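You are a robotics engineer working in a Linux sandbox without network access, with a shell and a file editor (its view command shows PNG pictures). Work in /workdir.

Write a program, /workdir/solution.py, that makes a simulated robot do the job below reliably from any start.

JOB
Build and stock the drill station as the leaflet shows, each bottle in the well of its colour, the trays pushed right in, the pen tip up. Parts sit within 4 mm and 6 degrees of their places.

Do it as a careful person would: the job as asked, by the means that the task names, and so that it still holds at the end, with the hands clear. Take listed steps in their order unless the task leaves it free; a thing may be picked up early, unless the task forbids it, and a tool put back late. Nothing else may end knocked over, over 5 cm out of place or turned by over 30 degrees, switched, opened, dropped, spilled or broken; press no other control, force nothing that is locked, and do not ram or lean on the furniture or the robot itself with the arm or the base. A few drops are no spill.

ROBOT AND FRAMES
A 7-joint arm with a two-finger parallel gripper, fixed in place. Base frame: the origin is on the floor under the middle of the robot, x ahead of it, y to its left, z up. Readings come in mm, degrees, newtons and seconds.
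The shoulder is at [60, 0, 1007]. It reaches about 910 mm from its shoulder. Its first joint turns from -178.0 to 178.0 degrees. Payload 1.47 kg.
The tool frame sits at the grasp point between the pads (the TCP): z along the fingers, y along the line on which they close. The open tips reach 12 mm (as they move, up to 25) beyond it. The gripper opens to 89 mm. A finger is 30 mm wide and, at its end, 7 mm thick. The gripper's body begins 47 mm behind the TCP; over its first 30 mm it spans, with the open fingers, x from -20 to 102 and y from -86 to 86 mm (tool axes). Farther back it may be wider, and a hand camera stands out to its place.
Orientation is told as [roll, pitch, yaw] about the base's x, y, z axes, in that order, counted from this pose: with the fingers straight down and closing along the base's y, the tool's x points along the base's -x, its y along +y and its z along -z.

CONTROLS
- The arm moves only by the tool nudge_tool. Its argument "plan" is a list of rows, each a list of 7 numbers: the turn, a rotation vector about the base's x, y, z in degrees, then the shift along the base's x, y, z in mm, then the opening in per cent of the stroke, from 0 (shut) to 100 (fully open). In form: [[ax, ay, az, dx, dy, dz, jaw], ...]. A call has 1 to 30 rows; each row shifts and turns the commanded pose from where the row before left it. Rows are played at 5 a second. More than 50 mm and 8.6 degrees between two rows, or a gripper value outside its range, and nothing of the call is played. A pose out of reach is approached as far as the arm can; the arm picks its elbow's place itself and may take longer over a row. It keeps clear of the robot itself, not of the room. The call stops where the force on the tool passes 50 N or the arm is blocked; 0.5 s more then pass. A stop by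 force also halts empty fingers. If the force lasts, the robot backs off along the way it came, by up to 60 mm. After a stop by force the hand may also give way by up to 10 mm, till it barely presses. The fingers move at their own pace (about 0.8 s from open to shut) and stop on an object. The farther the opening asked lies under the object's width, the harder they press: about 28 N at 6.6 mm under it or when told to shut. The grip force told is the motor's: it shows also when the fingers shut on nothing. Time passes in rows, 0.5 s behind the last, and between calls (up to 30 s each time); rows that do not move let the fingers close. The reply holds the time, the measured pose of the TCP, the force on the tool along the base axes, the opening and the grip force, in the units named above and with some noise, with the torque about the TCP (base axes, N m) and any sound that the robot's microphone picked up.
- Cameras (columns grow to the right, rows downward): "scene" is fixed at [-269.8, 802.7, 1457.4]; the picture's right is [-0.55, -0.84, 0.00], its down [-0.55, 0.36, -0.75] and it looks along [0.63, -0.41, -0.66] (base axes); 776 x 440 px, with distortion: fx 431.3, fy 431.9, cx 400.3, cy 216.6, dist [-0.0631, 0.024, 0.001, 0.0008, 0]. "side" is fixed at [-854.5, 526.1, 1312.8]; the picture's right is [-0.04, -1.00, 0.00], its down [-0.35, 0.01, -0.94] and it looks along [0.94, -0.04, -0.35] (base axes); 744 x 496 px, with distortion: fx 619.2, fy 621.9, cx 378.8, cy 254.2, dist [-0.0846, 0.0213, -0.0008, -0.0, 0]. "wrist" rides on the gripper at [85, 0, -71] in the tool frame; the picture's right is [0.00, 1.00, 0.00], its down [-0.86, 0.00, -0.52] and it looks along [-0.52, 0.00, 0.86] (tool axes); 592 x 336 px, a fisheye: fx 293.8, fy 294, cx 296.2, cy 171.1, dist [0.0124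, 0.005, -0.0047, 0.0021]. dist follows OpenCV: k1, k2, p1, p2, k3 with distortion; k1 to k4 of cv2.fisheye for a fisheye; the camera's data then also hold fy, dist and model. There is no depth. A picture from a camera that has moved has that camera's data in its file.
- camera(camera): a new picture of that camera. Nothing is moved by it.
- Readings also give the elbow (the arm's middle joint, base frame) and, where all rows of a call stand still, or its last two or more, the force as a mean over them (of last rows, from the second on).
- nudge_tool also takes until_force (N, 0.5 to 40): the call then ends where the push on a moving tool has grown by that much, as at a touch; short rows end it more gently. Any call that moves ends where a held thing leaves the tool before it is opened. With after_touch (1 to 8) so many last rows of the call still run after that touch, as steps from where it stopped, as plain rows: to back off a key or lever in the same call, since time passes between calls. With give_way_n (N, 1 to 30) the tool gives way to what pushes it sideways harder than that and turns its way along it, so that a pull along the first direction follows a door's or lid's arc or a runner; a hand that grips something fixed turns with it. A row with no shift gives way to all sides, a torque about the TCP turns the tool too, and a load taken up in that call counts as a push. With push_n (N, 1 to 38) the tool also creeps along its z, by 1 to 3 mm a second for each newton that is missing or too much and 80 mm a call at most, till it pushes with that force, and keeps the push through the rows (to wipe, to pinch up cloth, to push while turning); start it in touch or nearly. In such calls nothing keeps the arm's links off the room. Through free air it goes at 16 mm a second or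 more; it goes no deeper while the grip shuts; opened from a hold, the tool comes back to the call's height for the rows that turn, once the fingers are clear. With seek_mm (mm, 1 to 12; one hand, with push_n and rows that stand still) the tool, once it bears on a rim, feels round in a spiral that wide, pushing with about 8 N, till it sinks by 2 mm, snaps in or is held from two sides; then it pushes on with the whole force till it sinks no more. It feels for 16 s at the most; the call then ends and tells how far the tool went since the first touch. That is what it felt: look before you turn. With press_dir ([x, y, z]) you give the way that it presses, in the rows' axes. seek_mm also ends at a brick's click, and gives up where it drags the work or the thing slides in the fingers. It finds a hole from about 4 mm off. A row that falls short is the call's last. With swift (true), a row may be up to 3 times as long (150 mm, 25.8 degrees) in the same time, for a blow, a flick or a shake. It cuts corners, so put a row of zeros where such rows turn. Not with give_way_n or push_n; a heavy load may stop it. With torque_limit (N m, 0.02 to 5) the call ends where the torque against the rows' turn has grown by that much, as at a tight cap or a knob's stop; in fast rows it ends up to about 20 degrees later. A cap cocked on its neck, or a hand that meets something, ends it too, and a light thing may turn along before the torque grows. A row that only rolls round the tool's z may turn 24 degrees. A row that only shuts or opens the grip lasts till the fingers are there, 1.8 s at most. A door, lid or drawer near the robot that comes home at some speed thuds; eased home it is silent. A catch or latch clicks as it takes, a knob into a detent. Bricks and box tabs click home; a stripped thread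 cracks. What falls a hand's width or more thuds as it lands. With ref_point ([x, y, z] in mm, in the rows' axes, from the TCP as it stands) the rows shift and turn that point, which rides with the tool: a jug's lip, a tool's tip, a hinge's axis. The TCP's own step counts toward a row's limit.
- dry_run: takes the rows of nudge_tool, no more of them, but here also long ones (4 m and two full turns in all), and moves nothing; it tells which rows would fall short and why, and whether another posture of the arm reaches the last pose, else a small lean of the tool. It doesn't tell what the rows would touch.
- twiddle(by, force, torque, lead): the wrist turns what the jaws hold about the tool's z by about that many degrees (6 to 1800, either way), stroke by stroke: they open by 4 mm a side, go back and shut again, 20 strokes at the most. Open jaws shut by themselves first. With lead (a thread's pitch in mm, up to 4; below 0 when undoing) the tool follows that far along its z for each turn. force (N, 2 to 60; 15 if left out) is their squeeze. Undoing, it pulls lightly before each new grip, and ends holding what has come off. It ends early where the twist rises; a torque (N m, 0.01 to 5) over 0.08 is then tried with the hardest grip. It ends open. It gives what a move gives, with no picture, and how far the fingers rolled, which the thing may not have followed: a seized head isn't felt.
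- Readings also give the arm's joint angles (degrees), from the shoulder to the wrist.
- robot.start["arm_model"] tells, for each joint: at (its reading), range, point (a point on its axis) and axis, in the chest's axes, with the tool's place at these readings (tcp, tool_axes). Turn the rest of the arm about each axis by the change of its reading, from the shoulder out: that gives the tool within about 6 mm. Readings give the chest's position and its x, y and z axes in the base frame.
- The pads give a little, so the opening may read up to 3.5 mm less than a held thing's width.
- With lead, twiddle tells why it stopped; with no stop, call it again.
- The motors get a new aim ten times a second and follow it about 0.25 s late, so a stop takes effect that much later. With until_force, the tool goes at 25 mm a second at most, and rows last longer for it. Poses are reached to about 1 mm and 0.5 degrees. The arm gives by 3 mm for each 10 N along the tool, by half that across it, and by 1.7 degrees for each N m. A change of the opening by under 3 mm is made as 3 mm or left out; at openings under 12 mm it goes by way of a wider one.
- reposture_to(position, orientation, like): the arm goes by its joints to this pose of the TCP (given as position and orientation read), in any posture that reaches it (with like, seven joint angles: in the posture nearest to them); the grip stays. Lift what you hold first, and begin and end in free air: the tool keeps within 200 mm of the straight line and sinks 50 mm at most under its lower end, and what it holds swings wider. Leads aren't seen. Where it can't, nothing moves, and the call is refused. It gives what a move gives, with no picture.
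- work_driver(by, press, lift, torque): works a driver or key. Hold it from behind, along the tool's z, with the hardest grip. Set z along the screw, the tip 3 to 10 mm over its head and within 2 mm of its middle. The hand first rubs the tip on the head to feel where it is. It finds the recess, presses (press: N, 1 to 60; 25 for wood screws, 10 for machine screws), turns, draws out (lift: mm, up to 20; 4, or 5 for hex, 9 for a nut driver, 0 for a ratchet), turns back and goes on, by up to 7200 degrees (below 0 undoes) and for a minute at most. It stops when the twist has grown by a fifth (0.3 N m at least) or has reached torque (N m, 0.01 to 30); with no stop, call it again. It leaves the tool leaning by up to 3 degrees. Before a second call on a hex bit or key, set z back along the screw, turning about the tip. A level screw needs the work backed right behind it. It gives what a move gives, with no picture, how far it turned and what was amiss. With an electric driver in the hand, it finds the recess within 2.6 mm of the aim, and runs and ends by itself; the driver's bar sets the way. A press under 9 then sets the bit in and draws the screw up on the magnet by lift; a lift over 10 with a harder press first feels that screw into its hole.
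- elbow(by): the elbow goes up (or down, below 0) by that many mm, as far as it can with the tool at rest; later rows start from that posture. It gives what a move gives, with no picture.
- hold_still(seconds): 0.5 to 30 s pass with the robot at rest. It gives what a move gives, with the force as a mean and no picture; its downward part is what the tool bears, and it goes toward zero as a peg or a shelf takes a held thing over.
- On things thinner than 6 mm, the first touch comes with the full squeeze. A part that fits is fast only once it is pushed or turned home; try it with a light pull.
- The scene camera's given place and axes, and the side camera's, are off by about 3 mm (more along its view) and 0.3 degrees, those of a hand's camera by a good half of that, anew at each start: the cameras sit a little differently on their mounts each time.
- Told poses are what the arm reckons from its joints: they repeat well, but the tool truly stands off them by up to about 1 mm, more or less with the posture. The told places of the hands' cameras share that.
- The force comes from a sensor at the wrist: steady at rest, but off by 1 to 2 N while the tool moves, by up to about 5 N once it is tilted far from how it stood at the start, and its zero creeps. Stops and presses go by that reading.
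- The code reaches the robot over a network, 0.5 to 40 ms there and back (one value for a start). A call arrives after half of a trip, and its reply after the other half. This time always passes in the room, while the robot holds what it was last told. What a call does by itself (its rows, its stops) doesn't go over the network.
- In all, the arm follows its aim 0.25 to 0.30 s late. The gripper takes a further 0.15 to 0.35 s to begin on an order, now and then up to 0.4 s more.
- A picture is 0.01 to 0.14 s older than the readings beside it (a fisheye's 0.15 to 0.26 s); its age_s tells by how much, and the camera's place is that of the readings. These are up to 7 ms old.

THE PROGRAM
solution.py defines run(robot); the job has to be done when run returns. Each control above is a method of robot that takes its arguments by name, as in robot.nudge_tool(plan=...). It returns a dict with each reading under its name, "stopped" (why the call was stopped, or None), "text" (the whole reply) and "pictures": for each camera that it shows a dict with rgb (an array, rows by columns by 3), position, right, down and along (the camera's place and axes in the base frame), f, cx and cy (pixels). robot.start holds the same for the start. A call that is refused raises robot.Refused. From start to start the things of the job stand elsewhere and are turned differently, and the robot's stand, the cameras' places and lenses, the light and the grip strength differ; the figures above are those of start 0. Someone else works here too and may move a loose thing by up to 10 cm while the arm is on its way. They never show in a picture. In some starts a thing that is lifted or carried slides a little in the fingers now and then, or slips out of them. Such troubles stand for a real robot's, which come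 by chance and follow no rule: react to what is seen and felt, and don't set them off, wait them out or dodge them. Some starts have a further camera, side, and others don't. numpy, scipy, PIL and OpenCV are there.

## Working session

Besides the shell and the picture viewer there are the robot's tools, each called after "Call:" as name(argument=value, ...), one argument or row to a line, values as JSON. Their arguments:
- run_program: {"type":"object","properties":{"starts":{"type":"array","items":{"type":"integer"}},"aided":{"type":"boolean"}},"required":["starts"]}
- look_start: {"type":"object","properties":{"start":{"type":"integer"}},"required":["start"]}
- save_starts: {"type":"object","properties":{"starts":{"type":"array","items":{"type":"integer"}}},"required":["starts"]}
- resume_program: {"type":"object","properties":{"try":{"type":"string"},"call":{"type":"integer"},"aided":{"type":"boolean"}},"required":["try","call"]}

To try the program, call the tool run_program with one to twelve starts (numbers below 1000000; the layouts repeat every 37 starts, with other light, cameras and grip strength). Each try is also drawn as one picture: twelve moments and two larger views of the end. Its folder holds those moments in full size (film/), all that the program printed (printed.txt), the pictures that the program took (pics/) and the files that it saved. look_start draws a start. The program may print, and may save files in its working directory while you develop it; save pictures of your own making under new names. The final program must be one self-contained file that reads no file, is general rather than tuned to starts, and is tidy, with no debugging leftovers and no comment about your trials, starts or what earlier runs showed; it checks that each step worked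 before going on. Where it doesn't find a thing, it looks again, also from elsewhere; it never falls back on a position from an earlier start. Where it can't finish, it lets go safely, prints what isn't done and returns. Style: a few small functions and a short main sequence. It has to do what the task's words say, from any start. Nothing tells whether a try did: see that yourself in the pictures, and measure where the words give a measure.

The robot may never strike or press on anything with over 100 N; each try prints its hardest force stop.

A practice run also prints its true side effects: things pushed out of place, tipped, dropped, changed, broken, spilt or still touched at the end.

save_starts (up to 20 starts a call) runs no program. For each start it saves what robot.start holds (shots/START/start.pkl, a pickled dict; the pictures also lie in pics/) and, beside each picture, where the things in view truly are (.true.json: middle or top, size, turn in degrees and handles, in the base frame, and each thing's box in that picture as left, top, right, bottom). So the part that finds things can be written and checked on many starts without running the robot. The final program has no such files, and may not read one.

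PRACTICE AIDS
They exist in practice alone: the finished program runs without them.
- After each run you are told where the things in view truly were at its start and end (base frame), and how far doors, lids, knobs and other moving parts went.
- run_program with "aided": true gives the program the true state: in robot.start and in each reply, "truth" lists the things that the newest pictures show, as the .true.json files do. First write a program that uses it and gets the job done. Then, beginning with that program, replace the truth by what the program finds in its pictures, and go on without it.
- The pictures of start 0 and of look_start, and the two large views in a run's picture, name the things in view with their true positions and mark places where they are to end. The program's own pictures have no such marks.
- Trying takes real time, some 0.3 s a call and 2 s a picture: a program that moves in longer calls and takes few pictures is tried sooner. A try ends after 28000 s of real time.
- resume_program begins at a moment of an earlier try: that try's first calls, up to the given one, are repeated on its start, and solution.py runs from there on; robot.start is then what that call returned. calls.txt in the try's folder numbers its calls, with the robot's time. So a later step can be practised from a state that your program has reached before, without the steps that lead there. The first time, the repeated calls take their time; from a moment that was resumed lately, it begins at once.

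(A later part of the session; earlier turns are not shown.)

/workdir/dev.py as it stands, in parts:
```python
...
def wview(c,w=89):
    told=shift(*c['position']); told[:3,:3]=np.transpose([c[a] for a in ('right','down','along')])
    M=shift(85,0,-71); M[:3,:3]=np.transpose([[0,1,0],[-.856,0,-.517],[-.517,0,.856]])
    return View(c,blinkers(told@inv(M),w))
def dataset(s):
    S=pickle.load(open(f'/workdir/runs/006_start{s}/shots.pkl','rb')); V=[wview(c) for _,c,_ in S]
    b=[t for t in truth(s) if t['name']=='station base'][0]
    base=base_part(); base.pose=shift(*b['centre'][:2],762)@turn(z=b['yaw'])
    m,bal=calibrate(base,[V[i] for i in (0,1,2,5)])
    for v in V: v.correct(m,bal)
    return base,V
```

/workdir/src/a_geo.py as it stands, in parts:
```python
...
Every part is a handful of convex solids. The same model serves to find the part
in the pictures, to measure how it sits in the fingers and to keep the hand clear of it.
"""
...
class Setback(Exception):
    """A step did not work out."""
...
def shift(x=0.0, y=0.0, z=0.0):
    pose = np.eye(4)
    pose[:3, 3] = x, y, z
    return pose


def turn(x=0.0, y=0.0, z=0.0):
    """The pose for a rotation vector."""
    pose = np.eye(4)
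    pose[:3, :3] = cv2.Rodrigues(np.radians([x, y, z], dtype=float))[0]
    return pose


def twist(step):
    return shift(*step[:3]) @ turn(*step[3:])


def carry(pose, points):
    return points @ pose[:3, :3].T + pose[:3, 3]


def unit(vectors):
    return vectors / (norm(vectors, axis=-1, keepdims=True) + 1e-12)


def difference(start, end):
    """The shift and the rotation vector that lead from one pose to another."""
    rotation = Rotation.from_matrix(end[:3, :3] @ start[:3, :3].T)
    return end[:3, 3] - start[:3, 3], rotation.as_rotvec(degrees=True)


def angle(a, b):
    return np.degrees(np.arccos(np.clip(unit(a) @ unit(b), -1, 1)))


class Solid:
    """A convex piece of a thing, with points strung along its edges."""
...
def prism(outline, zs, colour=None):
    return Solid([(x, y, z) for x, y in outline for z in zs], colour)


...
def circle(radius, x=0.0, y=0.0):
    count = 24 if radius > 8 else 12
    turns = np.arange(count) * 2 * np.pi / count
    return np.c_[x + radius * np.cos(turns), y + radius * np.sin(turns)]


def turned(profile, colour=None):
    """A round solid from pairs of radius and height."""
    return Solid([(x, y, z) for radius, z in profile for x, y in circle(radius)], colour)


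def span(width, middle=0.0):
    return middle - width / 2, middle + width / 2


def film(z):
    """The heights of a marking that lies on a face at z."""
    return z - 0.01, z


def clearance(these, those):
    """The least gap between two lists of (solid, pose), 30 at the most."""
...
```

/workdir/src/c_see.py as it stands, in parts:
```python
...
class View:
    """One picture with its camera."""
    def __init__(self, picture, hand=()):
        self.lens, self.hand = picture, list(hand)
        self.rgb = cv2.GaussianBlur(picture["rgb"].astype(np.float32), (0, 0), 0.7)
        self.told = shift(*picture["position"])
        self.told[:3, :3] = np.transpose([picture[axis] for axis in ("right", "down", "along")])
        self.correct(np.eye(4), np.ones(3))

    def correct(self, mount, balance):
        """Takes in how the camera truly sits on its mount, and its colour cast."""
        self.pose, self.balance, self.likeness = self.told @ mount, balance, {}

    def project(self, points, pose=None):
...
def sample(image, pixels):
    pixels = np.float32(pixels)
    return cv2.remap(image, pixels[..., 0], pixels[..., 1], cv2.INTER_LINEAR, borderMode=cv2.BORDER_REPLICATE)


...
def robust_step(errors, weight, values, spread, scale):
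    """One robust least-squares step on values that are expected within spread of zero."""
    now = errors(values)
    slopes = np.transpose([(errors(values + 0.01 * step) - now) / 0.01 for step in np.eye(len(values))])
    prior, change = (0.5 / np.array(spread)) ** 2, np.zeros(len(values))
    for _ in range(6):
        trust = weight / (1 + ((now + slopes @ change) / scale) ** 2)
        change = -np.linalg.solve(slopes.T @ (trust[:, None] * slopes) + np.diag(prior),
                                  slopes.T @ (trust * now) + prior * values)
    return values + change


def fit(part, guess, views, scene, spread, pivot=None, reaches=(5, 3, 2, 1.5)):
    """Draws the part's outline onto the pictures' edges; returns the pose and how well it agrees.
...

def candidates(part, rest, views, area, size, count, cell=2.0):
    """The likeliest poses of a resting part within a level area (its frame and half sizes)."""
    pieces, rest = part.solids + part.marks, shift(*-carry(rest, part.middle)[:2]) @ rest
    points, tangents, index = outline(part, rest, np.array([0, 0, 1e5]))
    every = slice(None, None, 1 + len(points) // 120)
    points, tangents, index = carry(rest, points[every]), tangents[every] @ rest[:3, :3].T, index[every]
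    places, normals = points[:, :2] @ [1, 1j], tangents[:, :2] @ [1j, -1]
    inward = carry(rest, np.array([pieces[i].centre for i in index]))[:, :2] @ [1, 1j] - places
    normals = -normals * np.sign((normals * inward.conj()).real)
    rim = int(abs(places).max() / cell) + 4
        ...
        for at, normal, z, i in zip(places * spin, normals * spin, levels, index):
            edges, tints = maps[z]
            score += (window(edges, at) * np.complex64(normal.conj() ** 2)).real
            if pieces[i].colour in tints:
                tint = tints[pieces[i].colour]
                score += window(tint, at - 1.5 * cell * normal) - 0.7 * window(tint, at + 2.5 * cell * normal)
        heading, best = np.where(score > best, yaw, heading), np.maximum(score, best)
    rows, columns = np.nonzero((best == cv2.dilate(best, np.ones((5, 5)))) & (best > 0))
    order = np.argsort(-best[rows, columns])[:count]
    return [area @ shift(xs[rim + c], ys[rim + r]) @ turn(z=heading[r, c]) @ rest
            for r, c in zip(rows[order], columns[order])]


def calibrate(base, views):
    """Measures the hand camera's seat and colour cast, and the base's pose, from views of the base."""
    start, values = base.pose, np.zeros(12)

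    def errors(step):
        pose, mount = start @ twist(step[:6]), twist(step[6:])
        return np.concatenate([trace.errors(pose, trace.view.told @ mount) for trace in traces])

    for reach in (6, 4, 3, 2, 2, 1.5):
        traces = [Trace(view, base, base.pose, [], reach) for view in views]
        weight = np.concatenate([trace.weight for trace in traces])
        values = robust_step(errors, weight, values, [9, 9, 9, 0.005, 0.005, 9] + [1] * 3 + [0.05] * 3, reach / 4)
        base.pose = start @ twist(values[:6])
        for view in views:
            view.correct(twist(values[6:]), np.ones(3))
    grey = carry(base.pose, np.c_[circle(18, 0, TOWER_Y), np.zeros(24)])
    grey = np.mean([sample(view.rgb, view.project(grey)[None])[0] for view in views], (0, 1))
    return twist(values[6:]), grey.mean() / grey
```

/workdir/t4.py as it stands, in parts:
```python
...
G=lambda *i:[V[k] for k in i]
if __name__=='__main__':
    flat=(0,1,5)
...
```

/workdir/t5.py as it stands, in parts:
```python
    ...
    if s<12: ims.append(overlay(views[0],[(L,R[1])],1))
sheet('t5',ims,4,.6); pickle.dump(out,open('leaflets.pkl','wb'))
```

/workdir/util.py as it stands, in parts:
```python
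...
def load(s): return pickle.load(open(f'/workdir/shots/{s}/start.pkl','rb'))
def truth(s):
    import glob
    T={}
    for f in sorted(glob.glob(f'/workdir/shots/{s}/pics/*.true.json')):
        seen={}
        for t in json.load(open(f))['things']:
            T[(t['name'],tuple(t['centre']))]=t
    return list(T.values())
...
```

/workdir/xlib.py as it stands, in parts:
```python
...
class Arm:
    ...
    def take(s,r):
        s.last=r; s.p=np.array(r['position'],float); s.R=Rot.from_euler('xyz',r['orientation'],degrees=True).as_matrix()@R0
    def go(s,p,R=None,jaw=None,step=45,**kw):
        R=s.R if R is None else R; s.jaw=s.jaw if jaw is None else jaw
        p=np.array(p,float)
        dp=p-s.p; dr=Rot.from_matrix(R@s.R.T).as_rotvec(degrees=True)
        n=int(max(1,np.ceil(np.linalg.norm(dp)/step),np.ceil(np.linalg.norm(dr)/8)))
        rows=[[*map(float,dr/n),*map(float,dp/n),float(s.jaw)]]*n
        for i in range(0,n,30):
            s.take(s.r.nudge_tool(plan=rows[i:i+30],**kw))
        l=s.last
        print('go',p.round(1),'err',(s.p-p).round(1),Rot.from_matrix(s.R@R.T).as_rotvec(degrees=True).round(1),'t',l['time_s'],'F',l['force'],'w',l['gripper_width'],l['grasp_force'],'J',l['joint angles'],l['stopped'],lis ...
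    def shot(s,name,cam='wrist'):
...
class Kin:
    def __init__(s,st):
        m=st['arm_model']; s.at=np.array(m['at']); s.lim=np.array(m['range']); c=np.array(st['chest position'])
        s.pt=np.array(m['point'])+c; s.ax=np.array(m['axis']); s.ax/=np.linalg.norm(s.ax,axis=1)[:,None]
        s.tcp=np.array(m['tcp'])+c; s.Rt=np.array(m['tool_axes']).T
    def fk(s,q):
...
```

View /workdir/v/t6.png

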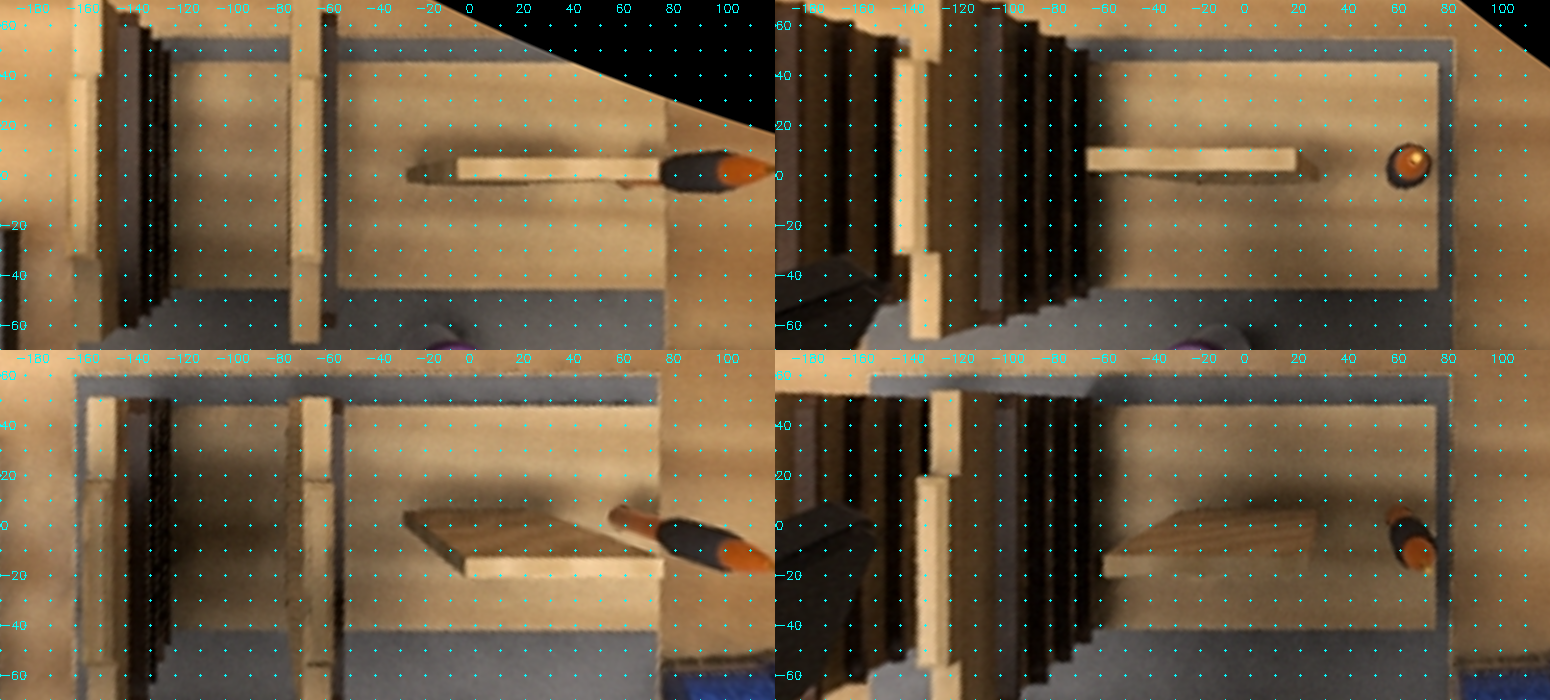

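```bash
cd /workdir && cat > src/b_parts.py <<'E'
# ---------------------------------------------------------------- the kit
# The station's frame lies in the middle of the base's top face: x runs along
# the base, y from the open front of the tower to its back.

BASE_HEIGHT, MAT, WELL_DEPTH, TAB = 22.0, 6.0, 16.0, 13.0
WELLS = {"red": (-121, 2), "orange": (-76, 2), "yellow": (76, 2), "green": (121, 2),
         "teal": (-121, -43), "blue": (-76, -43), "purple": (76, -43), "pink": (121, -43)}
TOWER_Y, SIDE_X, BACK_Y, TOWER_HEIGHT = -8.0, 33.0, 45.0, 93.5
RAIL_TOPS = {"blue": 10.0, "pink": 31.0, "yellow": 52.0, "teal": 73.0}
PEN_HOLE = (98, 44)
DOWN = np.diag([-1.0, 1.0, -1.0, 1.0])      # the tool's pose at zero orientation


@dataclass(eq=False)
class Grip:
    tool: np.ndarray    # the tool's pose in the part's frame
    width: float
    cost: float = 0.0


@dataclass(eq=False)
class Part:
    name: str
    solids: list                                # its main body comes first
    rests: list                                 # the ways it can stand or lie on the table
    marks: list = field(default_factory=list)   # holes and rims: seen, but no obstacle
    period: int = 360                           # it looks the same after this turn about its z; 0 if round
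    grips: list = field(default_factory=list)
    pose: np.ndarray = None

    @property
    def middle(self):
        corners = np.vstack([solid.corners for solid in self.solids])
        return (corners.min(0) + corners.max(0)) / 2

    def placed(self, pose=None):
        return [(solid, self.pose if pose is None else pose) for solid in self.solids]


def tip_reach(opening):
    """How far the finger tips stand beyond the TCP."""
    return np.sqrt(55 ** 2 - (opening / 2 - 9.035) ** 2) - 30.04


def pinches(frame, width, tilt, depth=0.0, aside=0.0, cost=0.0):
    """Grips that close along the frame's y, tilted about it, with the camera on either side.

    The tips reach depth beyond the frame's origin and stand aside along their own edge.
    """
    fingers = frame @ turn(y=tilt) @ shift(aside, 0, tip_reach(width) - depth)
    return [Grip(fingers @ turn(z=spin) @ DOWN, width, cost) for spin in (0, 180)]


def all_round(z, width, tilt, **how):
    return [grip for spin in range(0, 360 if tilt else 180, 15)
            for grip in pinches(shift(z=z) @ turn(z=spin), width, tilt, **how)]


def sine(degrees):
    return abs(np.sin(np.radians(degrees)))


def base_part():
    marks = [prism(circle(19.1, *at), film(0), colour) for colour, at in WELLS.items()]
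    marks += [prism(circle(14.3, *at), film(0)) for at in WELLS.values()]
    marks += [box(span(8.3, x), span(70.5, TOWER_Y), film(0)) for x in (-SIDE_X, SIDE_X)]
    marks += [box(span(40.5), span(6.35, BACK_Y), film(0)), prism(circle(4.6, *PEN_HOLE), film(0))]
    return Part("base", [box(span(286), span(130), (-BASE_HEIGHT, 0))], [shift(z=BASE_HEIGHT)], marks)


def rack_part():
    return Part("rack", [box(span(230), span(90), (MAT - BASE_HEIGHT, 0), "wood")], [shift(z=BASE_HEIGHT)], period=180)


def leaflet_part():
    sheet = Solid(carry(turn(x=-29), box(span(420), (0, 2), (0, 297)).corners), "white")
    return Part("leaflet", [sheet], [shift(z=8)])


def bottle_part(colour):
    solids = [turned([(12, 1.5), (12, 39)], colour), turned([(14.3, 39), (14.3, 50.7)], colour)]
    grips = [grip for tilt, z, depth in ((0, 36, 0), (15, 36, 0), (30, 36, 0), (45, 36, 0), (55, 37, 3), (70, 38, 6),
                                         (90, 40, 6), (110, 46, 5), (130, 50, 1))
             for grip in all_round(z, 28.6, tilt, depth=depth)]
    grips += [grip for spin in range(0, 360, 15) for aside in (-6, 0, 6)
              for grip in pinches(shift(z=25.4) @ turn(z=spin) @ turn(x=90), 50.7, 0, 2, aside, cost=3)]
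    return Part(colour + " bottle", solids, [shift(z=MAT - 1), shift(z=14) @ turn(y=90)], period=0, grips=grips)


def side_part(name):
    solids = [box(span(8), span(96), (0, TOWER_HEIGHT), "wood"),
              box(span(8), span(49.6), (TOWER_HEIGHT, TOWER_HEIGHT + 8), "wood"),
              box(span(8), span(70), (-TAB, 0), "wood")]
    solids += [box((4, 10), span(96), (top - 2.5, top), "dark") for top in RAIL_TOPS.values()]
    grips = [grip for tilt in range(-40, 41, 10) for grip in pinches(shift(z=78 + 15 * sine(tilt)) @ turn(z=90), 8, tilt)]
    return Part(name, solids, [shift(z=BASE_HEIGHT)], grips=grips)


def back_part():
    solids = [box(span(56), span(6), (0, 92), "wood"), box(span(40), span(6), (-TAB, 0), "wood")]
    grips = [grip for tilt in range(-40, 41, 10) for grip in pinches(shift(z=77 + 10 * sine(tilt)), 6, tilt)]
    return Part("back", solids, [shift(z=BASE_HEIGHT)], period=180, grips=grips)


def roof_part():
    solids = [box(span(94), span(100), (0, 8), "wood"), turned([(22, 8), (22, 20)])]
    marks = [box(span(9.4, x), span(51.6), film(8)) for x in (-SIDE_X, SIDE_X)] + [prism(circle(17.4), film(20))]
    grips = all_round(10.5, 44, 0) + all_round(13, 44, 20, aside=-7, cost=1)
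    return Part("roof", solids, [shift(z=MAT)], marks, 180, grips)


def tray_part(colour):
    """Its frame lies under the middle of its far end."""
    outer, inner = ([(side * x, y) for x, y in half for side in (-1, 1)] for half in (
        [(28, -96), (28, -4.7), (23.3, 0)], [(25, -93), (25, -6), (22, -3)]))
    solids = [prism(outer, (0, 11.7), colour), box(span(13.8), (-120, -96), (0, 11), colour)]
    grips = [grip for tilt, y in ((0, -128), (15, -127), (25, -121), (32, -118), (40, -117))
             for grip in pinches(shift(0, y, 1.5) @ turn(z=-90), 13.8, tilt, aside=-15)]
    grips += [grip for tilt in (-15, -30) for grip in pinches(shift(0, -99, 1.5) @ turn(z=-90), 13.8, tilt, aside=15)]
    grips += [grip for tilt in (-25, 0, 25) for grip in pinches(shift(0, -52, 7) @ turn(z=90), 56, tilt, aside=-tilt / 4, cost=1)]
    return Part(colour + " tray", solids, [shift(z=MAT - 1)], [prism(inner, film(11.7))], grips=grips)


def pen_part():
    solids = [turned([(5, 37), (6.5, 41), (6.5, 68), (5, 72)], "dark"), turned([(4.2, -TAB), (4.2, 37)], "orange"),
              turned([(5, 72), (2, 89)], "orange"), turned([(1.1, 89), (1.1, 98)])]
    grips = [grip for tilt in (0, 15, 30, 45) for grip in all_round(46, 13, tilt)]
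    return Part("pen", solids, [shift(z=BASE_HEIGHT)], period=0, grips=grips)


def pot_part():
    grips = all_round(14, 31.6, 0) + all_round(16.5, 31.6, 20, aside=-8, cost=1)
    grips += [grip for tilt in (0, 20, 40) for grip in all_round(12, 31.6, tilt, cost=1)]
    return Part("wax pot", [turned([(15.8, 0), (15.8, 22.5)])], [shift(z=MAT - 1)],
                [prism(circle(11.5), film(22.5), "wax")], 0, grips)


E
cat > src/d_arm.py <<'E'
# ---------------------------------------------------------------- the arm

STROKE = 89.0
CAMERA = np.array([85.0, 0.0, -71.0])
GAZE = unit(np.array([-0.4, 0.0, 0.92]))    # the middle of what the fingers leave free of the picture
LINK = box(span(96), span(96), span(96))


@lru_cache(maxsize=None)
def hand_solids(opening):
    """The fingers (six solids), the gripper's body, the camera and the wrist in the tool frame."""
    pad, tip = opening / 2, tip_reach(opening)
    profiles = [[(0, 0), (7, 0), (7, -10), (0, -10)], [(0, -10), (7, -10), (13, -16), (13, -36), (0, -36)],
                [(0, -36), (14, -36), (48, -62), (48, -76), (0, -76)]]
    fingers = [Solid([(x, side * (pad + y), tip + z) for y, z in profile for x in span(30)])
               for profile in profiles for side in (-1, 1)]
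    body = Solid([(x * half, y, z) for half, z in ((24, -45), (38, -100), (42, -250))
                  for x, y in product((-1, 1), span(100))])
    camera = Solid(carry(shift(96, 0, -82) @ turn(y=-31), box(span(38), span(40), span(38)).corners))
    return fingers + [body, box((-57, -30), span(36), (-122, -76)), box((24, 90), span(30), (-105, -66)), camera]


def hand_at(tool, opening):
    return [(solid, tool) for solid in hand_solids(round(min(max(opening, 0), STROKE)))]


class Arm:
    """The robot's controls, its last readings and its kinematics."""

    def __init__(self, robot):
        model, chest = robot.start["arm_model"], np.array(robot.start["chest position"])
        self.robot, self.jaw = robot, STROKE
        self.zero, self.limits = np.array(model["at"]), np.array(model["range"])
        self.pivots, self.axes = np.array(model["point"]) + chest, unit(np.array(model["axis"]))
        self.end = shift(*(model["tcp"] + chest))
        self.end[:3, :3] = Rotation.from_matrix(np.transpose(model["tool_axes"])).as_matrix()
        self.shoulder = self.pivots[1]
        self.note(robot.start)

    def note(self, reply):
        self.tool = shift(*reply["position"])
        self.tool[:3, :3] = Rotation.from_euler("xyz", reply["orientation"], degrees=True).as_matrix() @ DOWN[:3, :3]
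        self.joints, self.opening = np.array(reply["joint angles"]), reply["gripper_width"]
        self.force = np.array(reply["force"])
        return reply["stopped"]

    def forward(self, joints):
        """The tool's pose, and a point on each joint's axis and its direction."""
        chain, pivots, axes = np.eye(4), [], []
        for pivot, axis, degrees in zip(self.pivots, self.axes, joints - self.zero):
            pivots.append(carry(chain, pivot))
            axes.append(chain[:3, :3] @ axis)
            link = turn(*axis * degrees)
            link[:3, 3] = pivot - link[:3, :3] @ pivot
            chain = chain @ link
        return chain @ self.end, np.array(pivots), np.array(axes)

    def bearing(self, point):
        return np.degrees(np.arctan2(*(point - self.shoulder)[1::-1]))

    def roll(self, tool):
        """About where the last joint stands at this pose when the elbow is up."""
        upright = turn(z=-self.bearing(tool[:3, 3])) @ tool
        return np.degrees(np.arctan2(upright[1, 1] * 0 + upright[0, 1] - upright[1, 0], upright[0, 0] + upright[1, 1] * -1)) * 0 + \
            -np.degrees(np.arctan2(upright[1, 0] + upright[0, 1], upright[0, 0] - upright[1, 1]))

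    def solve(self, tool, seed=None):
        """Joint angles for a pose, well within the arm's ranges and reach, or None."""
        if norm(carry(tool, np.array([0, 0, -247])) - self.shoulder) > 715:
            return None
        joints = np.array([self.bearing(tool[:3, 3]), 20, 0, 90, 0, 70, self.roll(tool)]) if seed is None else seed
        for _ in range(40):
            joints = np.clip(joints, self.limits[:, 0] + 12, self.limits[:, 1] - 12)
            now, pivots, axes = self.forward(joints)
            offset, rotation = difference(now, tool)
            error = np.r_[offset / 300, np.radians(rotation)]
            if abs(error).max() < 1e-3:
                return joints if 170 < norm(pivots[5] - self.shoulder) < 640 else None
            slopes = np.vstack([np.cross(axes, now[:3, 3] - pivots).T / 300, axes.T])
            step = slopes.T @ np.linalg.solve(slopes @ slopes.T + 0.002 * np.eye(6), error)
            joints = joints + np.degrees(step) * min(1, 0.4 / abs(step).max())
        return None

    def strain(self, joints):
        """A cost that grows as the arm nears the ends of its ranges and of its reach."""
        slack = np.minimum(joints - self.limits[:, 0], self.limits[:, 1] - joints)
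        reach = norm(self.forward(joints)[1][5] - self.shoulder)
        return np.clip(45 - slack, 0, None).sum() / 10 + max(reach - 590, 230 - reach, 0) / 10

    def links(self, joints):
        pivots = self.forward(joints)[1]
        return [(LINK, shift(*(pivots[5] + share * (pivots[3] - pivots[5])))) for share in (0, 0.3)]

    def swing(self, joints, tool=None):
        """Goes by the joints to a posture."""
        tool = self.forward(joints)[0] if tool is None else tool
        orientation = Rotation.from_matrix((tool @ DOWN)[:3, :3]).as_euler("xyz", degrees=True)
        try:
            return self.note(self.robot.reposture_to(position=tool[:3, 3].tolist(), orientation=orientation.tolist(),
                                                     like=joints.tolist()))
        except self.robot.Refused as refusal:
            raise Setback(f"a move was refused: {refusal}") from None

    def glide(self, tool, stride=25.0, **options):
        """Goes straight to a pose, stride mm a row; tells why it stopped short, if it did."""
        offset, rotation = difference(self.tool, tool)
        count = int(max(norm(offset) / stride, norm(rotation) / 6)) + 1
        row = np.r_[rotation / count, offset / count, 100 * self.jaw / STROKE].tolist()
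        for done in range(0, count, 30):
            stopped = self.note(self.robot.nudge_tool(plan=[row] * min(30, count - done), **options))
            if stopped:
                return stopped
        return None

    def settle(self, tool, tolerance=0.3):
        """Goes to a pose in free air and works off what the joints fall short."""
        for _ in range(5):
            offset, rotation = difference(self.tool, tool)
            if norm(offset) < tolerance and norm(rotation) < tolerance / 1.5:
                break
            self.glide(tool)

    def grip(self, opening):
        self.jaw = min(opening, STROKE)
        self.note(self.robot.nudge_tool(plan=[[0, 0, 0, 0, 0, 0, 100 * self.jaw / STROKE]]))


E
python - <<'E'
s=open('/workdir/src/d_arm.py').read()
a=s.index("        return np.degrees(np.arctan2(upright[1, 1] * 0"); b=s.index("    def solve")
s=s[:a]+"        return -np.degrees(np.arctan2(upright[1, 0] + upright[0, 1], upright[0, 0] - upright[1, 1]))\n\n"+s[b:]
open('/workdir/src/d_arm.py','w').write(s)
s=open('/workdir/src/c_see.py').read()
s=s.replace("prior, change = (0.5 / np.array(spread)) ** 2","prior, change = (2 / np.array(spread)) ** 2")
s=s.replace("[9, 9, 9, 0.005, 0.005, 9] + [1] * 3 + [0.05] * 3","[30, 30, 30, 0.01, 0.01, 30] + [3] * 3 + [0.17] * 3")
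s=s.replace('''def candidates(part, rest, views, area, size, count, cell=2.0):
    """The likeliest poses of a resting part within a level area (its frame and half sizes)."""''','''def candidates(part, rest, views, area, size, cell):
    """Poses of a resting part within a level area (its frame and half sizes), the likeliest first."""''')
s=s.replace("order = np.argsort(-best[rows, columns])[:count]","order = np.argsort(-best[rows, columns])[:40]")
open('/workdir/src/c_see.py','w').write(s)
s=open('/workdir/dev.py').read()
s=s.replace("blinkers(told@inv(M),w)","hand_at(told@inv(M),w)[:6]")
open('/workdir/dev.py','w').write(s)
E
cat > t7.py <<'E'
from dev import *
class R: 
    def __init__(s,k): s.start=load(k)
a=Arm(R(1))
for spin in (0,60,-60,150,-150):
    T=turn(z=30)@shift(560,0,850)@turn(y=-20)@turn(z=180+spin)@DOWN; t0=time.time(); q=a.solve(T); print(spin,a.roll(T).round(),q.round(),round(time.time()-t0,4),a.strain(q))
for s in (1,2,3,4,12,16,24,28):
    base,V=dataset(s); print(s,base.pose[:3,3].round(1),(inv(V[0].told)@V[0].pose)[:3,3].round(1),difference(np.eye(4),inv(V[0].told)@V[0].pose)[1].round(2))
E
python t7.py
```

```text
0 3.0 [ 34.   8.  -1. 137.  -4.  16.   7.] 0.0016 0.07690347708582124
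60 -57.0 [ 34.   8.  -1. 137.  -4.  16. -53.] 0.0011 0.0771718274741886
-60 63.0 [ 34.   8.  -1. 137.  -4.  16.  67.] 0.0011 0.0774629071991086
150 -147.0 [  34.    8.   -1.  137.   -4.   16. -143.] 0.0011 1.383115784941151
-150 153.0 [ 34.   8.  -1. 137.  -4.  16. 157.] 0.001 2.7728352128717604
1 [504.8 -13.  761.6] [-0.7 -0.4  2.3] [ 0.05  0.17 -0.  ]
2 [495.  -55.1 760.7] [-0.2  1.2 -1.1] [-0.02  0.11  0.03]
3 [436.  483.3 761.4] [-0.5  1.8  3.7] [-0.05  0.02 -0.  ]
4 [452.2 363.3 760.7] [1.7 1.  2.4] [ 0.01 -0.13 -0.02]
12 [465.9 389.3 761.9] [ 1.4  1.6 -1. ] [-0.04  0.06  0.02]
16 [473.   -7.1 760.9] [ 0.8 -0.9 -2. ] [-0.11 -0.07  0.01]
24 [403.3 385.  761.7] [ 1.5  0.6 -2.3] [-0.01  0.08  0.06]
28 [415.2 322.9 760.6] [-0.5 -0.7 -2.8] [ 0.03 -0.04 -0.01]
```

```bash
cd /workdir && cat > src/e_bench.py <<'E'
# ---------------------------------------------------------------- the bench: what is where

SEEN = 0.42                             # the agreement from which a part counts as seen
LOOSE_HEIGHT = 58.0                     # loose things stand no higher over the table
RAISE = np.array([0, -1, 0, 0.35, 0, 0.65, 0])     # joint steps that lift the hand
TABLE = box(span(2400), span(2400), (-200, 0))
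COLUMN = turned([(95, -600), (95, 60)])


class Bench:
    """The arm, and what it knows of the things on the table."""

    def __init__(self, robot):
        self.arm, self.base = Arm(robot), base_part()
        self.things, self.mount, self.balance = [self.base], np.eye(4), np.ones(3)
        self.held = self.hold = None    # the part in the fingers and its pose in the tool frame

    @property
    def table(self):
        return self.base.pose @ shift(z=-BASE_HEIGHT)

    def scene(self, *without):
        return [piece for thing in self.things if thing.pose is not None and thing not in without + (self.held,)
                for piece in thing.placed()]

    def obstacles(self, *without, headroom=0.0):
        return self.scene(*without) + [(TABLE, self.table @ shift(z=headroom)), (COLUMN, shift(*self.arm.shoulder))]

    def load(self, tool):
        return self.held.placed(tool @ self.hold) if self.held else []

    def snap(self):
        time.sleep(0.5)                 # the picture lags behind the arm
        picture = self.arm.robot.camera(camera="wrist")["pictures"]["wrist"]
        view = View(picture, hand_at(self.arm.tool, self.arm.opening)[:6])
        view.correct(self.mount, self.balance)
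        return view

    def route(self, end):
        """Postures that lead to the end clear of everything; the direct way, or else a higher one."""
        arm, obstacles = self.arm, self.obstacles(headroom=LOOSE_HEIGHT)

        def room(joints):
            tool = arm.forward(joints)[0]
            return clearance(hand_at(tool, arm.opening) + arm.links(joints) + self.load(tool), obstacles)

        def free(a, b):
            count = int(abs(b - a) @ [0.5, 0.5, 0.3, 0.4, 0.2, 0.2, 0.1]) + 3
            return all(room(joints) > margin for joints in np.linspace(a, b, count)[1:])

        start = arm.joints
        margin = min(15, room(start) - 3, room(end) - 3)
        ways = [[end]] + [way + [end] for lift in np.outer((5, 10, 16, 24, 34), RAISE)
                          for way in ([(start + end) / 2 + lift], [start + lift, end + lift])]
        for way in ways:
            legs = list(zip([start] + way, way))
            if all(free(a, b) for a, b in legs):
                return [joints for a, b in legs for joints in np.linspace(a, b, 2 + int(abs(b - a)[0] / 60))[1:]]
        raise Setback("no free way")

    def travel(self, tool, joints):
        for via in self.route(joints)[:-1]:
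            self.check(self.arm.swing(via))
        self.check(self.arm.swing(joints, tool))

    def check(self, stopped):
        """Raises if the load is gone or a move in free air was stopped."""
        if self.held and self.arm.opening < 2.5:
            raise Setback(f"the {self.held.name} slipped out of the fingers")
        if stopped:
            raise Setback(f"a move was stopped: {stopped}")

    def look(self, point, distance, spin=0, lean=20):
        """Views of a point (one, or none if out of reach); spin 0 has the base's length across the picture."""
        arm = self.arm
        bearing, heading = arm.bearing(point), np.degrees(np.arctan2(*self.base.pose[1::-1, 1]))
        for tilt in sorted(range(0, 56, 5), key=lambda tilt: abs(tilt - lean)):
            tool = turn(z=bearing) @ turn(y=-tilt) @ turn(z=heading - bearing + spin + 180) @ DOWN
            tool[:3, 3] = point - tool[:3, :3] @ (CAMERA + distance * GAZE)
            joints = arm.solve(tool)
            if joints is not None and clearance(hand_at(tool, arm.opening) + arm.links(joints),
                                                self.obstacles(headroom=LOOSE_HEIGHT)) > 20:
                self.travel(tool, joints)
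                return [self.snap()]
        return []

    def search(self, part, views, area, size, cell=2.0):
        """Finds a part within an area of the table; its pose is None if it is not seen there."""
        scene, found = self.scene(part), [(None, SEEN)]
        reaches = (5, 3, 2, 1.5) if cell < 5 else (10, 6, 4, 2)

        def vacant(pose):
            return clearance(part.placed(pose)[:1], scene) > -5

        for rest in part.rests:
            for guess in list(filter(vacant, candidates(part, rest, views, area, size, cell)))[:int(2 * cell)]:
                level = fit(part, guess, views, scene, np.r_[[5 * cell] * 3, 0.01, 0.01, 15], reaches=reaches)
                askew = fit(part, level[0], views, scene, np.r_[[5 * cell] * 3, 15, 15, 15], reaches=reaches)
                tilted = askew[1] > level[1] + 0.04 and 3 < angle(askew[0][2, :3], level[0][2, :3]) < 25
                found.append(askew if tilted else level)
        part.pose, _ = max((entry for entry in found if entry[0] is None or vacant(entry[0])), key=lambda entry: entry[1])
        return part.pose is not None


def find_base(bench):
    """Finds the base in the first pictures, then measures it and the hand camera from close by."""
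    arm, base = bench.arm, bench.base
    views = [View(picture) for picture in arm.robot.start["pictures"].values()]
    area = shift(*arm.shoulder) @ shift(400, 0, -267)
    if not bench.search(base, views, area, (450, 800), cell=4.0):
        raise Setback("the base was not found")
    middle = base.pose[:3, 3]
    close = [view for how in ((330, 0, 20), (270, 90, 0), (270, -90, 0), (260, 0, 0))
             for view in bench.look(middle, *how)]
    base.pose, _ = fit(base, base.pose, close[:1], [], (30, 30, 10, 0.01, 0.01, 10), reaches=(12, 8, 5))
    bench.mount, bench.balance = calibrate(base, close)
    for view in close:
        view.correct(bench.mount, bench.balance)
    fixed = [view for view in views if view.lens["model"] != "fisheye"]
    for view in fixed:
        view.correct(np.eye(4), colour_cast(base, [view]))
    return close, fixed


def survey(bench, things, views):
    """Looks over the table on both sides of the base and finds the things."""
    bench.things += things
    for looks in (((-330, -30, 390, 0, 15), (-400, -40, 330, 70, 10), (340, -10, 400, 0, 15), (390, -40, 340, -70, 10),
                   (290, 50, 330, 0, 25)),
                  ((-300, 60, 420, 40, 25), (-330, -130, 380, -30, 10), (330, -130, 380, 30, 10), (330, 80, 400, -40, 25))):
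        views += [view for x, y, *how in looks for view in bench.look(carry(bench.table, np.array([x, y, 0])), *how)]
        if all([bench.search(thing, views, bench.table @ shift(0, -40), (620, 240))
                for thing in things if thing.pose is None]):
            return


def find_again(bench, part, near):
    """Looks for a part that is not where it was thought to be: round a point first, then further off."""
    views, part.pose = [], None
    area = shift(*near[:2] - bench.table[:2, 3]) @ bench.table
    for size, looks in ((150, ((0, 0, 330, 0, 20), (0, 0, 300, 60, 5))), (220, ((0, 0, 300, -60, 5), (0, -90, 380, 0, 0))),
                        (420, ((-230, 0, 400, 0, 20), (230, 0, 400, 0, 20), (-230, 0, 350, 60, 5), (230, 0, 350, -60, 5)))):
        views += [view for x, y, *how in looks for view in bench.look(carry(area, np.array([x, y, 0])), *how)]
        if views and bench.search(part, views, area, (size, min(size, 280))):
            return
    raise Setback(f"the {part.name} was not found")


E
cat > src/f_plan.py <<'E'
# ---------------------------------------------------------------- choosing how to take a part

@dataclass(eq=False)
class Seat:
    """Where a part is to go, in the station's frame."""
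    pose: np.ndarray
    depth: float                # how far it slides in
    way_out: tuple = (0, 0, 1)
    ride: float = 0.0           # how high over its seat it slides

    def short_by(self, distance):
        """The shift, in the station's frame, of a part that still has so far to go."""
        return distance * np.array(self.way_out, float) + (0, 0, self.ride)


@dataclass(eq=False)
class Passage:
    """The hand's way between free air and a part: straight down from the hover, then along the lane."""
    tool: np.ndarray
    hover: np.ndarray
    joints: np.ndarray
    opening: float
    cost: float


def lean(tool):
    return angle(tool[:3, 2], np.array([0, 0, -1]))


def passage(bench, part, grip, pose, lane, gaps):
    """The way to a part at a pose with this grip, or None. The fingers open by the first of the gaps that fits."""
    arm, tool, others = bench.arm, pose @ grip.tool, bench.obstacles(part)
    joints = arm.solve(tool)
    if joints is None:
        return None
    rooms = [clearance(hand_at(tool, grip.width + 2 * gap), others) for gap in gaps]
    gap = next((gap for gap, room in zip(gaps, rooms) if room >= min(rooms[-1], 4) - 0.5), gaps[-1])
    opening, least, strain = grip.width + 2 * gap, rooms[gaps.index(gap)], arm.strain(joints)
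    steps = [share * lane for share in np.linspace(0, 1, 1 + int(norm(lane) / 20))[1:]]
    steps += [lane + (0, 0, height) for height in range(12, 220, 12)]
    for step in steps:
        hover = shift(*step) @ tool
        joints = arm.solve(hover, joints) if least > 0.8 else None
        if joints is None:
            return None
        hand = hand_at(hover, opening) + arm.links(joints)
        least = min(least, clearance(hand, others))
        roomy = others + [(TABLE, bench.table @ shift(z=LOOSE_HEIGHT))]
        if step[2] > 40 and min(clearance(hand, roomy + part.placed(pose)),
                                clearance(part.placed(shift(*step) @ pose), roomy)) > 20:
            cost = lean(tool) / 10 + max(strain, arm.strain(joints)) + max(5 - least, 0) + (gaps[0] - gap) / 2
            return Passage(tool, hover, joints, opening, cost)
    return None


def alike(part, pose):
    """All poses in which the part looks as at this one."""
    return [pose @ turn(z=spin) for spin in range(0, 360, part.period or 15)]


def promising(bench, pairs):
    """Of (pose, grip) pairs, those with the hand from above, the easiest first."""
    def effort(pair):
        tool = pair[0] @ pair[1].tool
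        return lean(tool) / 10 + abs(bench.arm.roll(tool)) / 90 + pair[1].cost

    return sorted((pair for pair in pairs if lean(pair[0] @ pair[1].tool) < 58), key=effort)


def ways_in(bench, part, grip, seat, known):
    """The best (passage, goal) that brings a part held with this grip into the seat, or None."""
    lane = bench.base.pose[:3, :3] @ seat.short_by(seat.depth + 8) * (seat.ride > 0)
    found = []
    for goal, _ in promising(bench, [(goal, grip) for goal in alike(part, seat.pose)] ):
        pose = bench.base.pose @ goal
        key = (np.round(pose @ grip.tool, 2) + 0).tobytes()
        if key not in known:
            known[key] = passage(bench, part, grip, pose, lane, (5, 3))
        if known[key]:
            found.append((known[key], goal))
    return min(found, key=lambda entry: entry[0].cost, default=None)


E
echo
```

```text
(no output)
```

```bash
cd /workdir && python - <<'E'
s=open('src/f_plan.py').read()
s=s.replace("alike(part, seat.pose)] ):","alike(part, seat.pose)]):")
s=s.replace('''def lean(tool):''','''@dataclass(eq=False)
class Plan:
    grip: Grip
    seat: Seat
    taking: Passage
    placing: Passage
    goal: np.ndarray            # the seat's pose, or one that is alike

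    @property
    def cost(self):
        return self.grip.cost + self.taking.cost + self.placing.cost


def lean(tool):''')
s+='''def best_plan(bench, part, pose, seat, known, enough=6):
    """The best of the first few ways to move a part from a pose into a seat, or None."""
    plans = []
    for _, grip in promising(bench, [(pose, grip) for grip in part.grips]):
        taking = passage(bench, part, grip, pose, np.zeros(3), (8, 4.5))
        placing = taking and ways_in(bench, part, grip, seat, known)
        if placing:
            plans.append(Plan(grip, seat, taking, *placing))
        if len(plans) == enough:
            break
    return min(plans, key=lambda plan: plan.cost, default=None)


def stopovers(bench, part):
    """Poses, in the station's frame, in which the part could be set down before the base as it now rests."""
    rest = max(part.rests, key=lambda rest: rest[2, 2] * part.pose[2, 2] - abs(rest[2, 2] - part.pose[2, 2]))
    rest, scene = shift(*-carry(rest, part.middle)[:2], -BASE_HEIGHT) @ rest, bench.scene(part)
    for yaw in sorted(range(-150, 181, 30), key=abs):
        poses = [shift(x, -135) @ turn(z=yaw) @ rest for x in (30, 0, 60, -30, 90, -60, 120)]
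        yield max(poses, key=lambda pose: clearance(part.placed(bench.base.pose @ pose), scene) // 5)


def plan_move(bench, part, seat):
    """A plan that leads into the seat, or else to a stopover from which one does."""
    known = {}
    direct = best_plan(bench, part, part.pose, seat, known)
    if direct and direct.cost < 16:
        return direct
    choices = [(direct.cost, direct)] if direct else []
    for pose in stopovers(bench, part):
        if clearance(part.placed(bench.base.pose @ pose), bench.scene(part)) > 5:
            onward = best_plan(bench, part, bench.base.pose @ pose, seat, known, 1)
            first = onward and best_plan(bench, part, part.pose, Seat(pose, 0), {}, 3)
            if first:
                choices.append(((first.cost + onward.cost) / 2 + 8, first))
    if not choices:
        raise Setback(f"no grip leads from where the {part.name} is to its place")
    return min(choices, key=lambda choice: choice[0])[1]


'''
open('src/f_plan.py','w').write(s)
s=open('src/c_see.py').read()
a=s.index("    grey = carry(base.pose")
s=s[:a]+'''    return twist(values[6:]), colour_cast(base, views)


def colour_cast(base, views):
    """The gains that turn the base's plain middle grey."""
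    spots = carry(base.pose, np.c_[circle(18, 0, TOWER_Y), np.zeros(24)])
    grey = np.mean([sample(view.rgb, view.project(spots)[None])[0] for view in views], (0, 1))
    return grey.mean() / grey


'''
open('src/c_see.py','w').write(s)
E
cat > src/g_job.py <<'E'
# ---------------------------------------------------------------- handling

class Moved(Setback):
    """The part is not where it was."""


def take(bench, part, plan):
    """Goes over the part, makes sure of its place, grips it and lifts it."""
    arm, grip, way = bench.arm, plan.grip, plan.taking
    rise = way.hover[2, 3] - way.tool[2, 3]
    arm.grip(way.opening)
    bench.travel(way.hover, way.joints)
    for height in (32, 0):
        pose, score = fit(part, part.pose, [bench.snap()], bench.scene(part), (5, 5, 1, 0.3, 0.3, 5))
        if score < SEEN or norm(carry(pose, part.middle) - carry(part.pose, part.middle)) > 6:
            raise Moved(f"the {part.name} is not where it was")
        part.pose, tool = pose, pose @ grip.tool
        arm.settle(shift(z=arm.tool[2, 3] - tool[2, 3]) @ tool, 0.8)
        if arm.glide(shift(z=height) @ tool, 4, until_force=5) and arm.tool[2, 3] - tool[2, 3] > 2.5:
            raise Moved(f"the fingers met something at the {part.name}")
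    arm.settle(shift(z=max(arm.tool[2, 3] - tool[2, 3], 0)) @ tool, 0.6)
    arm.grip(0)
    if not -4.5 < arm.opening - grip.width < 2:
        raise Moved(f"the fingers missed the {part.name}")
    astray = carry(inv(arm.tool), tool[:3, 3]) * (1, 0, 1)
    bench.held, bench.hold = part, shift(*astray) @ inv(grip.tool)
    bench.check(arm.glide(shift(z=20) @ arm.tool, 5))
    bench.check(arm.glide(shift(z=rise) @ tool))


def regauge(bench):
    """Measures in one picture how the part sits in the fingers and where the base stands."""
    arm, part, view = bench.arm, bench.held, bench.snap()
    tips = arm.tool @ shift(z=tip_reach(arm.opening) - 6)
    pose, score = fit(part, arm.tool @ bench.hold, [view], bench.scene(), (3, 1, 3, 0.5, 4, 1.5), tips)
    if score > SEEN:
        bench.hold = inv(arm.tool) @ pose
    track_base(bench, view)


def track_base(bench, view):
    """Brings the base's pose, and that of all that stands in it, up to date."""
    base = bench.base
    pose, score = fit(base, base.pose, [view], bench.scene(base) + bench.load(bench.arm.tool),
                      (3, 3, 0.3, 0.01, 0.01, 1), reaches=(4, 2, 1.5))
    if score > SEEN:
        for thing in bench.fitted:
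            thing.pose = pose @ inv(base.pose) @ thing.pose
        base.pose = pose


def insert(bench, plan):
    """Slides the held part from the mouth of its seat right in, feeling for the mouth if it must."""
    arm, seat, axes = bench.arm, plan.seat, bench.base.pose[:3, :3]
    home, out = bench.base.pose @ plan.goal @ inv(bench.hold), axes @ seat.way_out

    def at(distance, aside=(0, 0)):
        return shift(*axes @ (seat.short_by(distance) + (aside[0], aside[1] * seat.way_out[2], aside[1] * -seat.way_out[1]))) @ home

    for aside in [(0, 0)] + [radius * spot for radius in (0.8, 1.6) for spot in circle(1)[[0, 6, 3, 9]]]:
        arm.settle(at(seat.depth + 3, aside))
        stopped = arm.glide(at(max(seat.depth - 7, 0), aside), 1, until_force=4)
        if not stopped:
            stopped = arm.glide(at(4, aside), 4, until_force=6) if seat.depth > 20 else None
        if not stopped:
            stopped = arm.glide(at(-3, aside), 1, until_force=6)
        if arm.opening < 2.5:
            bench.check(None)
        if (arm.tool[:3, 3] - home[:3, 3]) @ out < 2:
            return
    raise Setback(f"the {bench.held.name} does not go in")


def let_go(bench, opening, way_out, rise):
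    """Opens the fingers and draws the hand back and up."""
    arm, part = bench.arm, bench.held
    part.pose, bench.held = arm.tool @ bench.hold, None
    arm.grip(opening)
    arm.glide(shift(*25 * way_out) @ arm.tool, 8)
    arm.glide(shift(z=max(rise - 25 * way_out[2], 0)) @ shift(*way_out * (60, 60, 0)) @ arm.tool)


def deliver(bench, plan):
    arm, seat, way = bench.arm, plan.seat, plan.placing

    def mouth():
        return bench.base.pose @ shift(*seat.short_by(seat.depth + 8)) @ plan.goal @ inv(bench.hold)

    bench.travel(way.hover, way.joints)
    regauge(bench)
    arm.settle(shift(z=arm.tool[2, 3] - mouth()[2, 3]) @ mouth(), 1.5)
    bench.check(arm.glide(mouth(), 5, until_force=6))
    if seat.depth:
        arm.settle(mouth(), 0.6)
        regauge(bench)
        insert(bench, plan)
    else:
        arm.glide(shift(z=-20) @ arm.tool, 1, until_force=3)
    let_go(bench, way.opening, bench.base.pose[:3, :3] @ seat.way_out, way.hover[2, 3] - way.tool[2, 3])


def sits(bench, part, seat, views):
    """Whether the views show the part in its seat; its pose is updated."""
    goal = bench.base.pose @ min(alike(part, seat.pose), key=lambda pose: norm(bench.base.pose @ pose - part.pose))
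    pose, score = fit(part, goal, views, bench.scene(part), (3, 3, 2, 2, 2, 3))
    offset, rotation = difference(goal, pose)
    if score > SEEN:
        part.pose = pose
    return score > SEEN and norm(offset) < 3.5 and norm(rotation) < 5


def assemble(bench, part, seat):
    """Brings one part into its seat, trying again after a setback."""
    for _ in range(6):
        try:
            if part.pose is None:
                find_again(bench, part, bench.base.pose[:3, 3])
            plan = plan_move(bench, part, seat)
            take(bench, part, plan)
            deliver(bench, plan)
            if plan.seat is seat:
                bench.fitted.append(part)
                sits(bench, part, seat, [bench.snap()])
                return True
            find_again(bench, part, part.pose[:3, 3])
        except Setback as setback:
            print(setback)
            near = bench.arm.tool[:3, 3] if bench.held else part.pose[:3, 3]
            if bench.held and bench.arm.opening > 2.5:
                return False
            bench.held = None
            bench.arm.grip(max(bench.arm.jaw, bench.arm.opening + 10))
            bench.arm.glide(shift(z=max(bench.table[2, 3] + 170 - bench.arm.tool[2, 3], 0)) @ bench.arm.tool)
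            find_again(bench, part, near)
    return False


def leaflet_steps():
    """The parts with their seats, in the leaflet's order."""
    steps = [(bottle_part(colour), Seat(shift(*well, -WELL_DEPTH), WELL_DEPTH)) for colour, well in WELLS.items()]
    steps += [(side_part("left side"), Seat(shift(-SIDE_X, TOWER_Y), TAB)),
              (side_part("right side"), Seat(shift(SIDE_X, TOWER_Y) @ turn(z=180), TAB)),
              (back_part(), Seat(shift(0, BACK_Y), TAB)),
              (roof_part(), Seat(shift(0, TOWER_Y, TOWER_HEIGHT), 8))]
    steps += [(tray_part(colour), Seat(shift(0, BACK_Y - 3, top), 98, (0, -1, 0), 3)) for colour, top in RAIL_TOPS.items()]
    return steps + [(pen_part(), Seat(shift(*PEN_HOLE), TAB)),
                    (pot_part(), Seat(shift(0, TOWER_Y, TOWER_HEIGHT + 8), 12))]


def run(robot):
    bench, steps = Bench(robot), leaflet_steps()
    close, fixed = find_base(bench)
    leaflet = leaflet_part()
    bench.things.append(leaflet)
    bench.search(leaflet, fixed + close, bench.table @ shift(0, 280), (450, 200), cell=6.0)
    parts = [part for part, _ in steps]
    survey(bench, parts[8:] [:-1] + parts[:8] + parts[-1:] + [rack_part()], close)
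    for part, seat in steps:
        if not assemble(bench, part, seat):
            print("not done:", part.name)
            return
E
sed -i 's/        self.held = self.hold = None    # the part in the fingers and its pose in the tool frame/&\n        self.fitted = []                # the parts that are in their seats/' src/e_bench.py
cat > t8.py <<'E'
from dev import *
class R: 
    def __init__(s,k): s.start=load(k)
LF=pickle.load(open('leaflets.pkl','rb'))
def world(s):
    bench=Bench(R(s)); steps=leaflet_steps(); T=truth(s); N={p.name:p for p,_ in steps}
    b=[t for t in T if t['name']=='station base'][0]; bench.base.pose=shift(*b['centre'][:2],762)@turn(z=b['yaw'])
    sides=sorted([t for t in T if 'side' in t['name']],key=lambda t:norm(np.array(t['centre'])-b['centre']))
    for n,t in zip(('left side','right side'),sides): N[n].pose=shift(*t['centre'][:2],762)@turn(z=t['yaw'])@shift(-3)
    rack=rack_part(); rack.pose=N['left side'].pose@shift(90); N['back'].pose=rack.pose@shift(40); N['pen'].pose=rack.pose@shift(100)
    for t in T:
        w=t['name'].split(); c=t['centre']
        if w[-1]=='tray': N[w[0]+' tray'].pose=shift(*c[:2],746)@turn(z=t['yaw'])@shift(0,60)
        if w[-1]=='roof': N['roof'].pose=shift(*c[:2],746)@turn(z=t['yaw'])
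        if w[-1]=='bottle':
            p=N[w[0]+' bottle']
            if c[2]>762: p.pose=shift(*c[:2],746)
            else:
                out=np.sign((inv(bench.base.pose)@np.r_[c,1])[0]); p.pose=shift(*c)@turn(z=b['yaw']+(0 if out>0 else 180))@turn(y=90)@shift(z=-25.4)
    L=leaflet_part(); L.pose=LF[s] if s not in(2,34) else None
    bench.things+=[p for p,_ in steps]+[rack,L]
    return bench,steps
if __name__=='__main__':
  for s in map(int,sys.argv[1:]):
    bench,steps=world(s); t0=time.time(); out=[]
    for p,seat in steps:
        if p.pose is not None:
            for leg in range(3):
                try:
                    pl=plan_move(bench,p,seat)
                    r1=bench.route(pl.taking.joints); bench.arm.joints=pl.taking.joints; bench.held=p; bench.hold=inv(pl.grip.tool); bench.arm.opening=pl.grip.width
                    r2=bench.route(pl.placing.joints); bench.arm.joints=pl.placing.joints; bench.held=None
                except Setback as e: out.append(f'!!{p.name}:{e}'); bench.held=None; break
                out.append('%s%s %d/%d c%.0f%s'%(p.name.replace(' bottle','').replace(' tray','T').replace(' side',''),'' if pl.seat is seat else '[PARK]',lean(pl.taking.tool),lean(pl.placing.tool),pl.cost,'' if len(r1)+len(r2)==2 else ' v%d%d'%(len(r1),len(r2))))
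                p.pose=bench.base.pose@pl.goal
                if pl.seat is seat: break
        p.pose=bench.base.pose@seat.pose
    print(s,'%.0fs'%(time.time()-t0),' | '.join(out),flush=True)
E
export OMP_NUM_THREADS=1; timeout 550 python t8.py 0 1 & timeout 550 python t8.py 2 12; wait
```

```text
0 17s red 0/0 c1 | orange 0/0 c0 v22 | yellow 30/30 c6 v12 | green 0/0 c0 v22 | teal 0/0 c0 | blue[PARK] 15/0 c8 v33 | blue 45/45 c11 v22 | purple 0/0 c0 v32 | left 10/10 c2 | right 10/10 c6 v12 | back 20/20 c11 v13 | roof 0/0 c0 | blueT 15/15 c7 v12 | pinkT 15/15 c7 v12 | yellowT 15/15 c8 | tealT 15/15 c8 v12 | pen 15/15 c5
2 18s red 0/0 c0 v31 | orange 0/0 c0 v43 | yellow 0/0 c0 | green 0/0 c0 v23 | teal 0/0 c1 v21 | blue 0/0 c3 v33 | purple 0/0 c0 v32 | left 0/0 c0 | right 0/0 c1 | back 0/0 c0 | roof 0/0 c0 v12 | !!blue tray:no grip leads from where the blue tray is to its place | !!pink tray:no grip leads from where the pink tray is to its place | !!yellow tray:no grip leads from where the yellow tray is to its place | !!teal tray:no grip leads from where the teal tray is to its place | pen 0/0 c1
1 31s red 0/0 c0 | orange 0/0 c0 | yellow 15/15 c3 | green 0/0 c0 | teal 0/0 c0 v21 | blue[PARK] 0/0 c2 v42 | blue 35/55 c15 | purple 0/0 c1 v33 | left 0/0 c0 | right 0/0 c2 | back 0/0 c0 | roof 0/0 c0 v12 | !!blue tray:no grip leads from where the blue tray is to its place | !!pink tray:no grip leads from where the pink tray is to its place | !!yellow tray:no grip leads from where the yellow tray is to its place | !!teal tray:no grip leads from where the teal tray is to its place | pen 0/0 c2
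12 42s red[PARK] 0/0 c0 | red 35/55 c10 v14 | orange[PARK] 0/0 c5 v42 | orange 35/55 c10 | yellow 15/15 c6 v21 | green 0/0 c0 v23 | teal 0/0 c0 | blue[PARK] 15/0 c5 v43 | blue 45/45 c11 v21 | purple 0/0 c0 v33 | left 0/0 c0 | right 10/10 c4 v12 | back 20/20 c5 | roof 0/0 c1 v12 | blueT 15/15 c7 v22 | pinkT 15/15 c8 v12 | yellowT 15/15 c7 | tealT[PARK] 0/0 c1 v12 | tealT 15/15 c9 v12 | pen 15/15 c4
```

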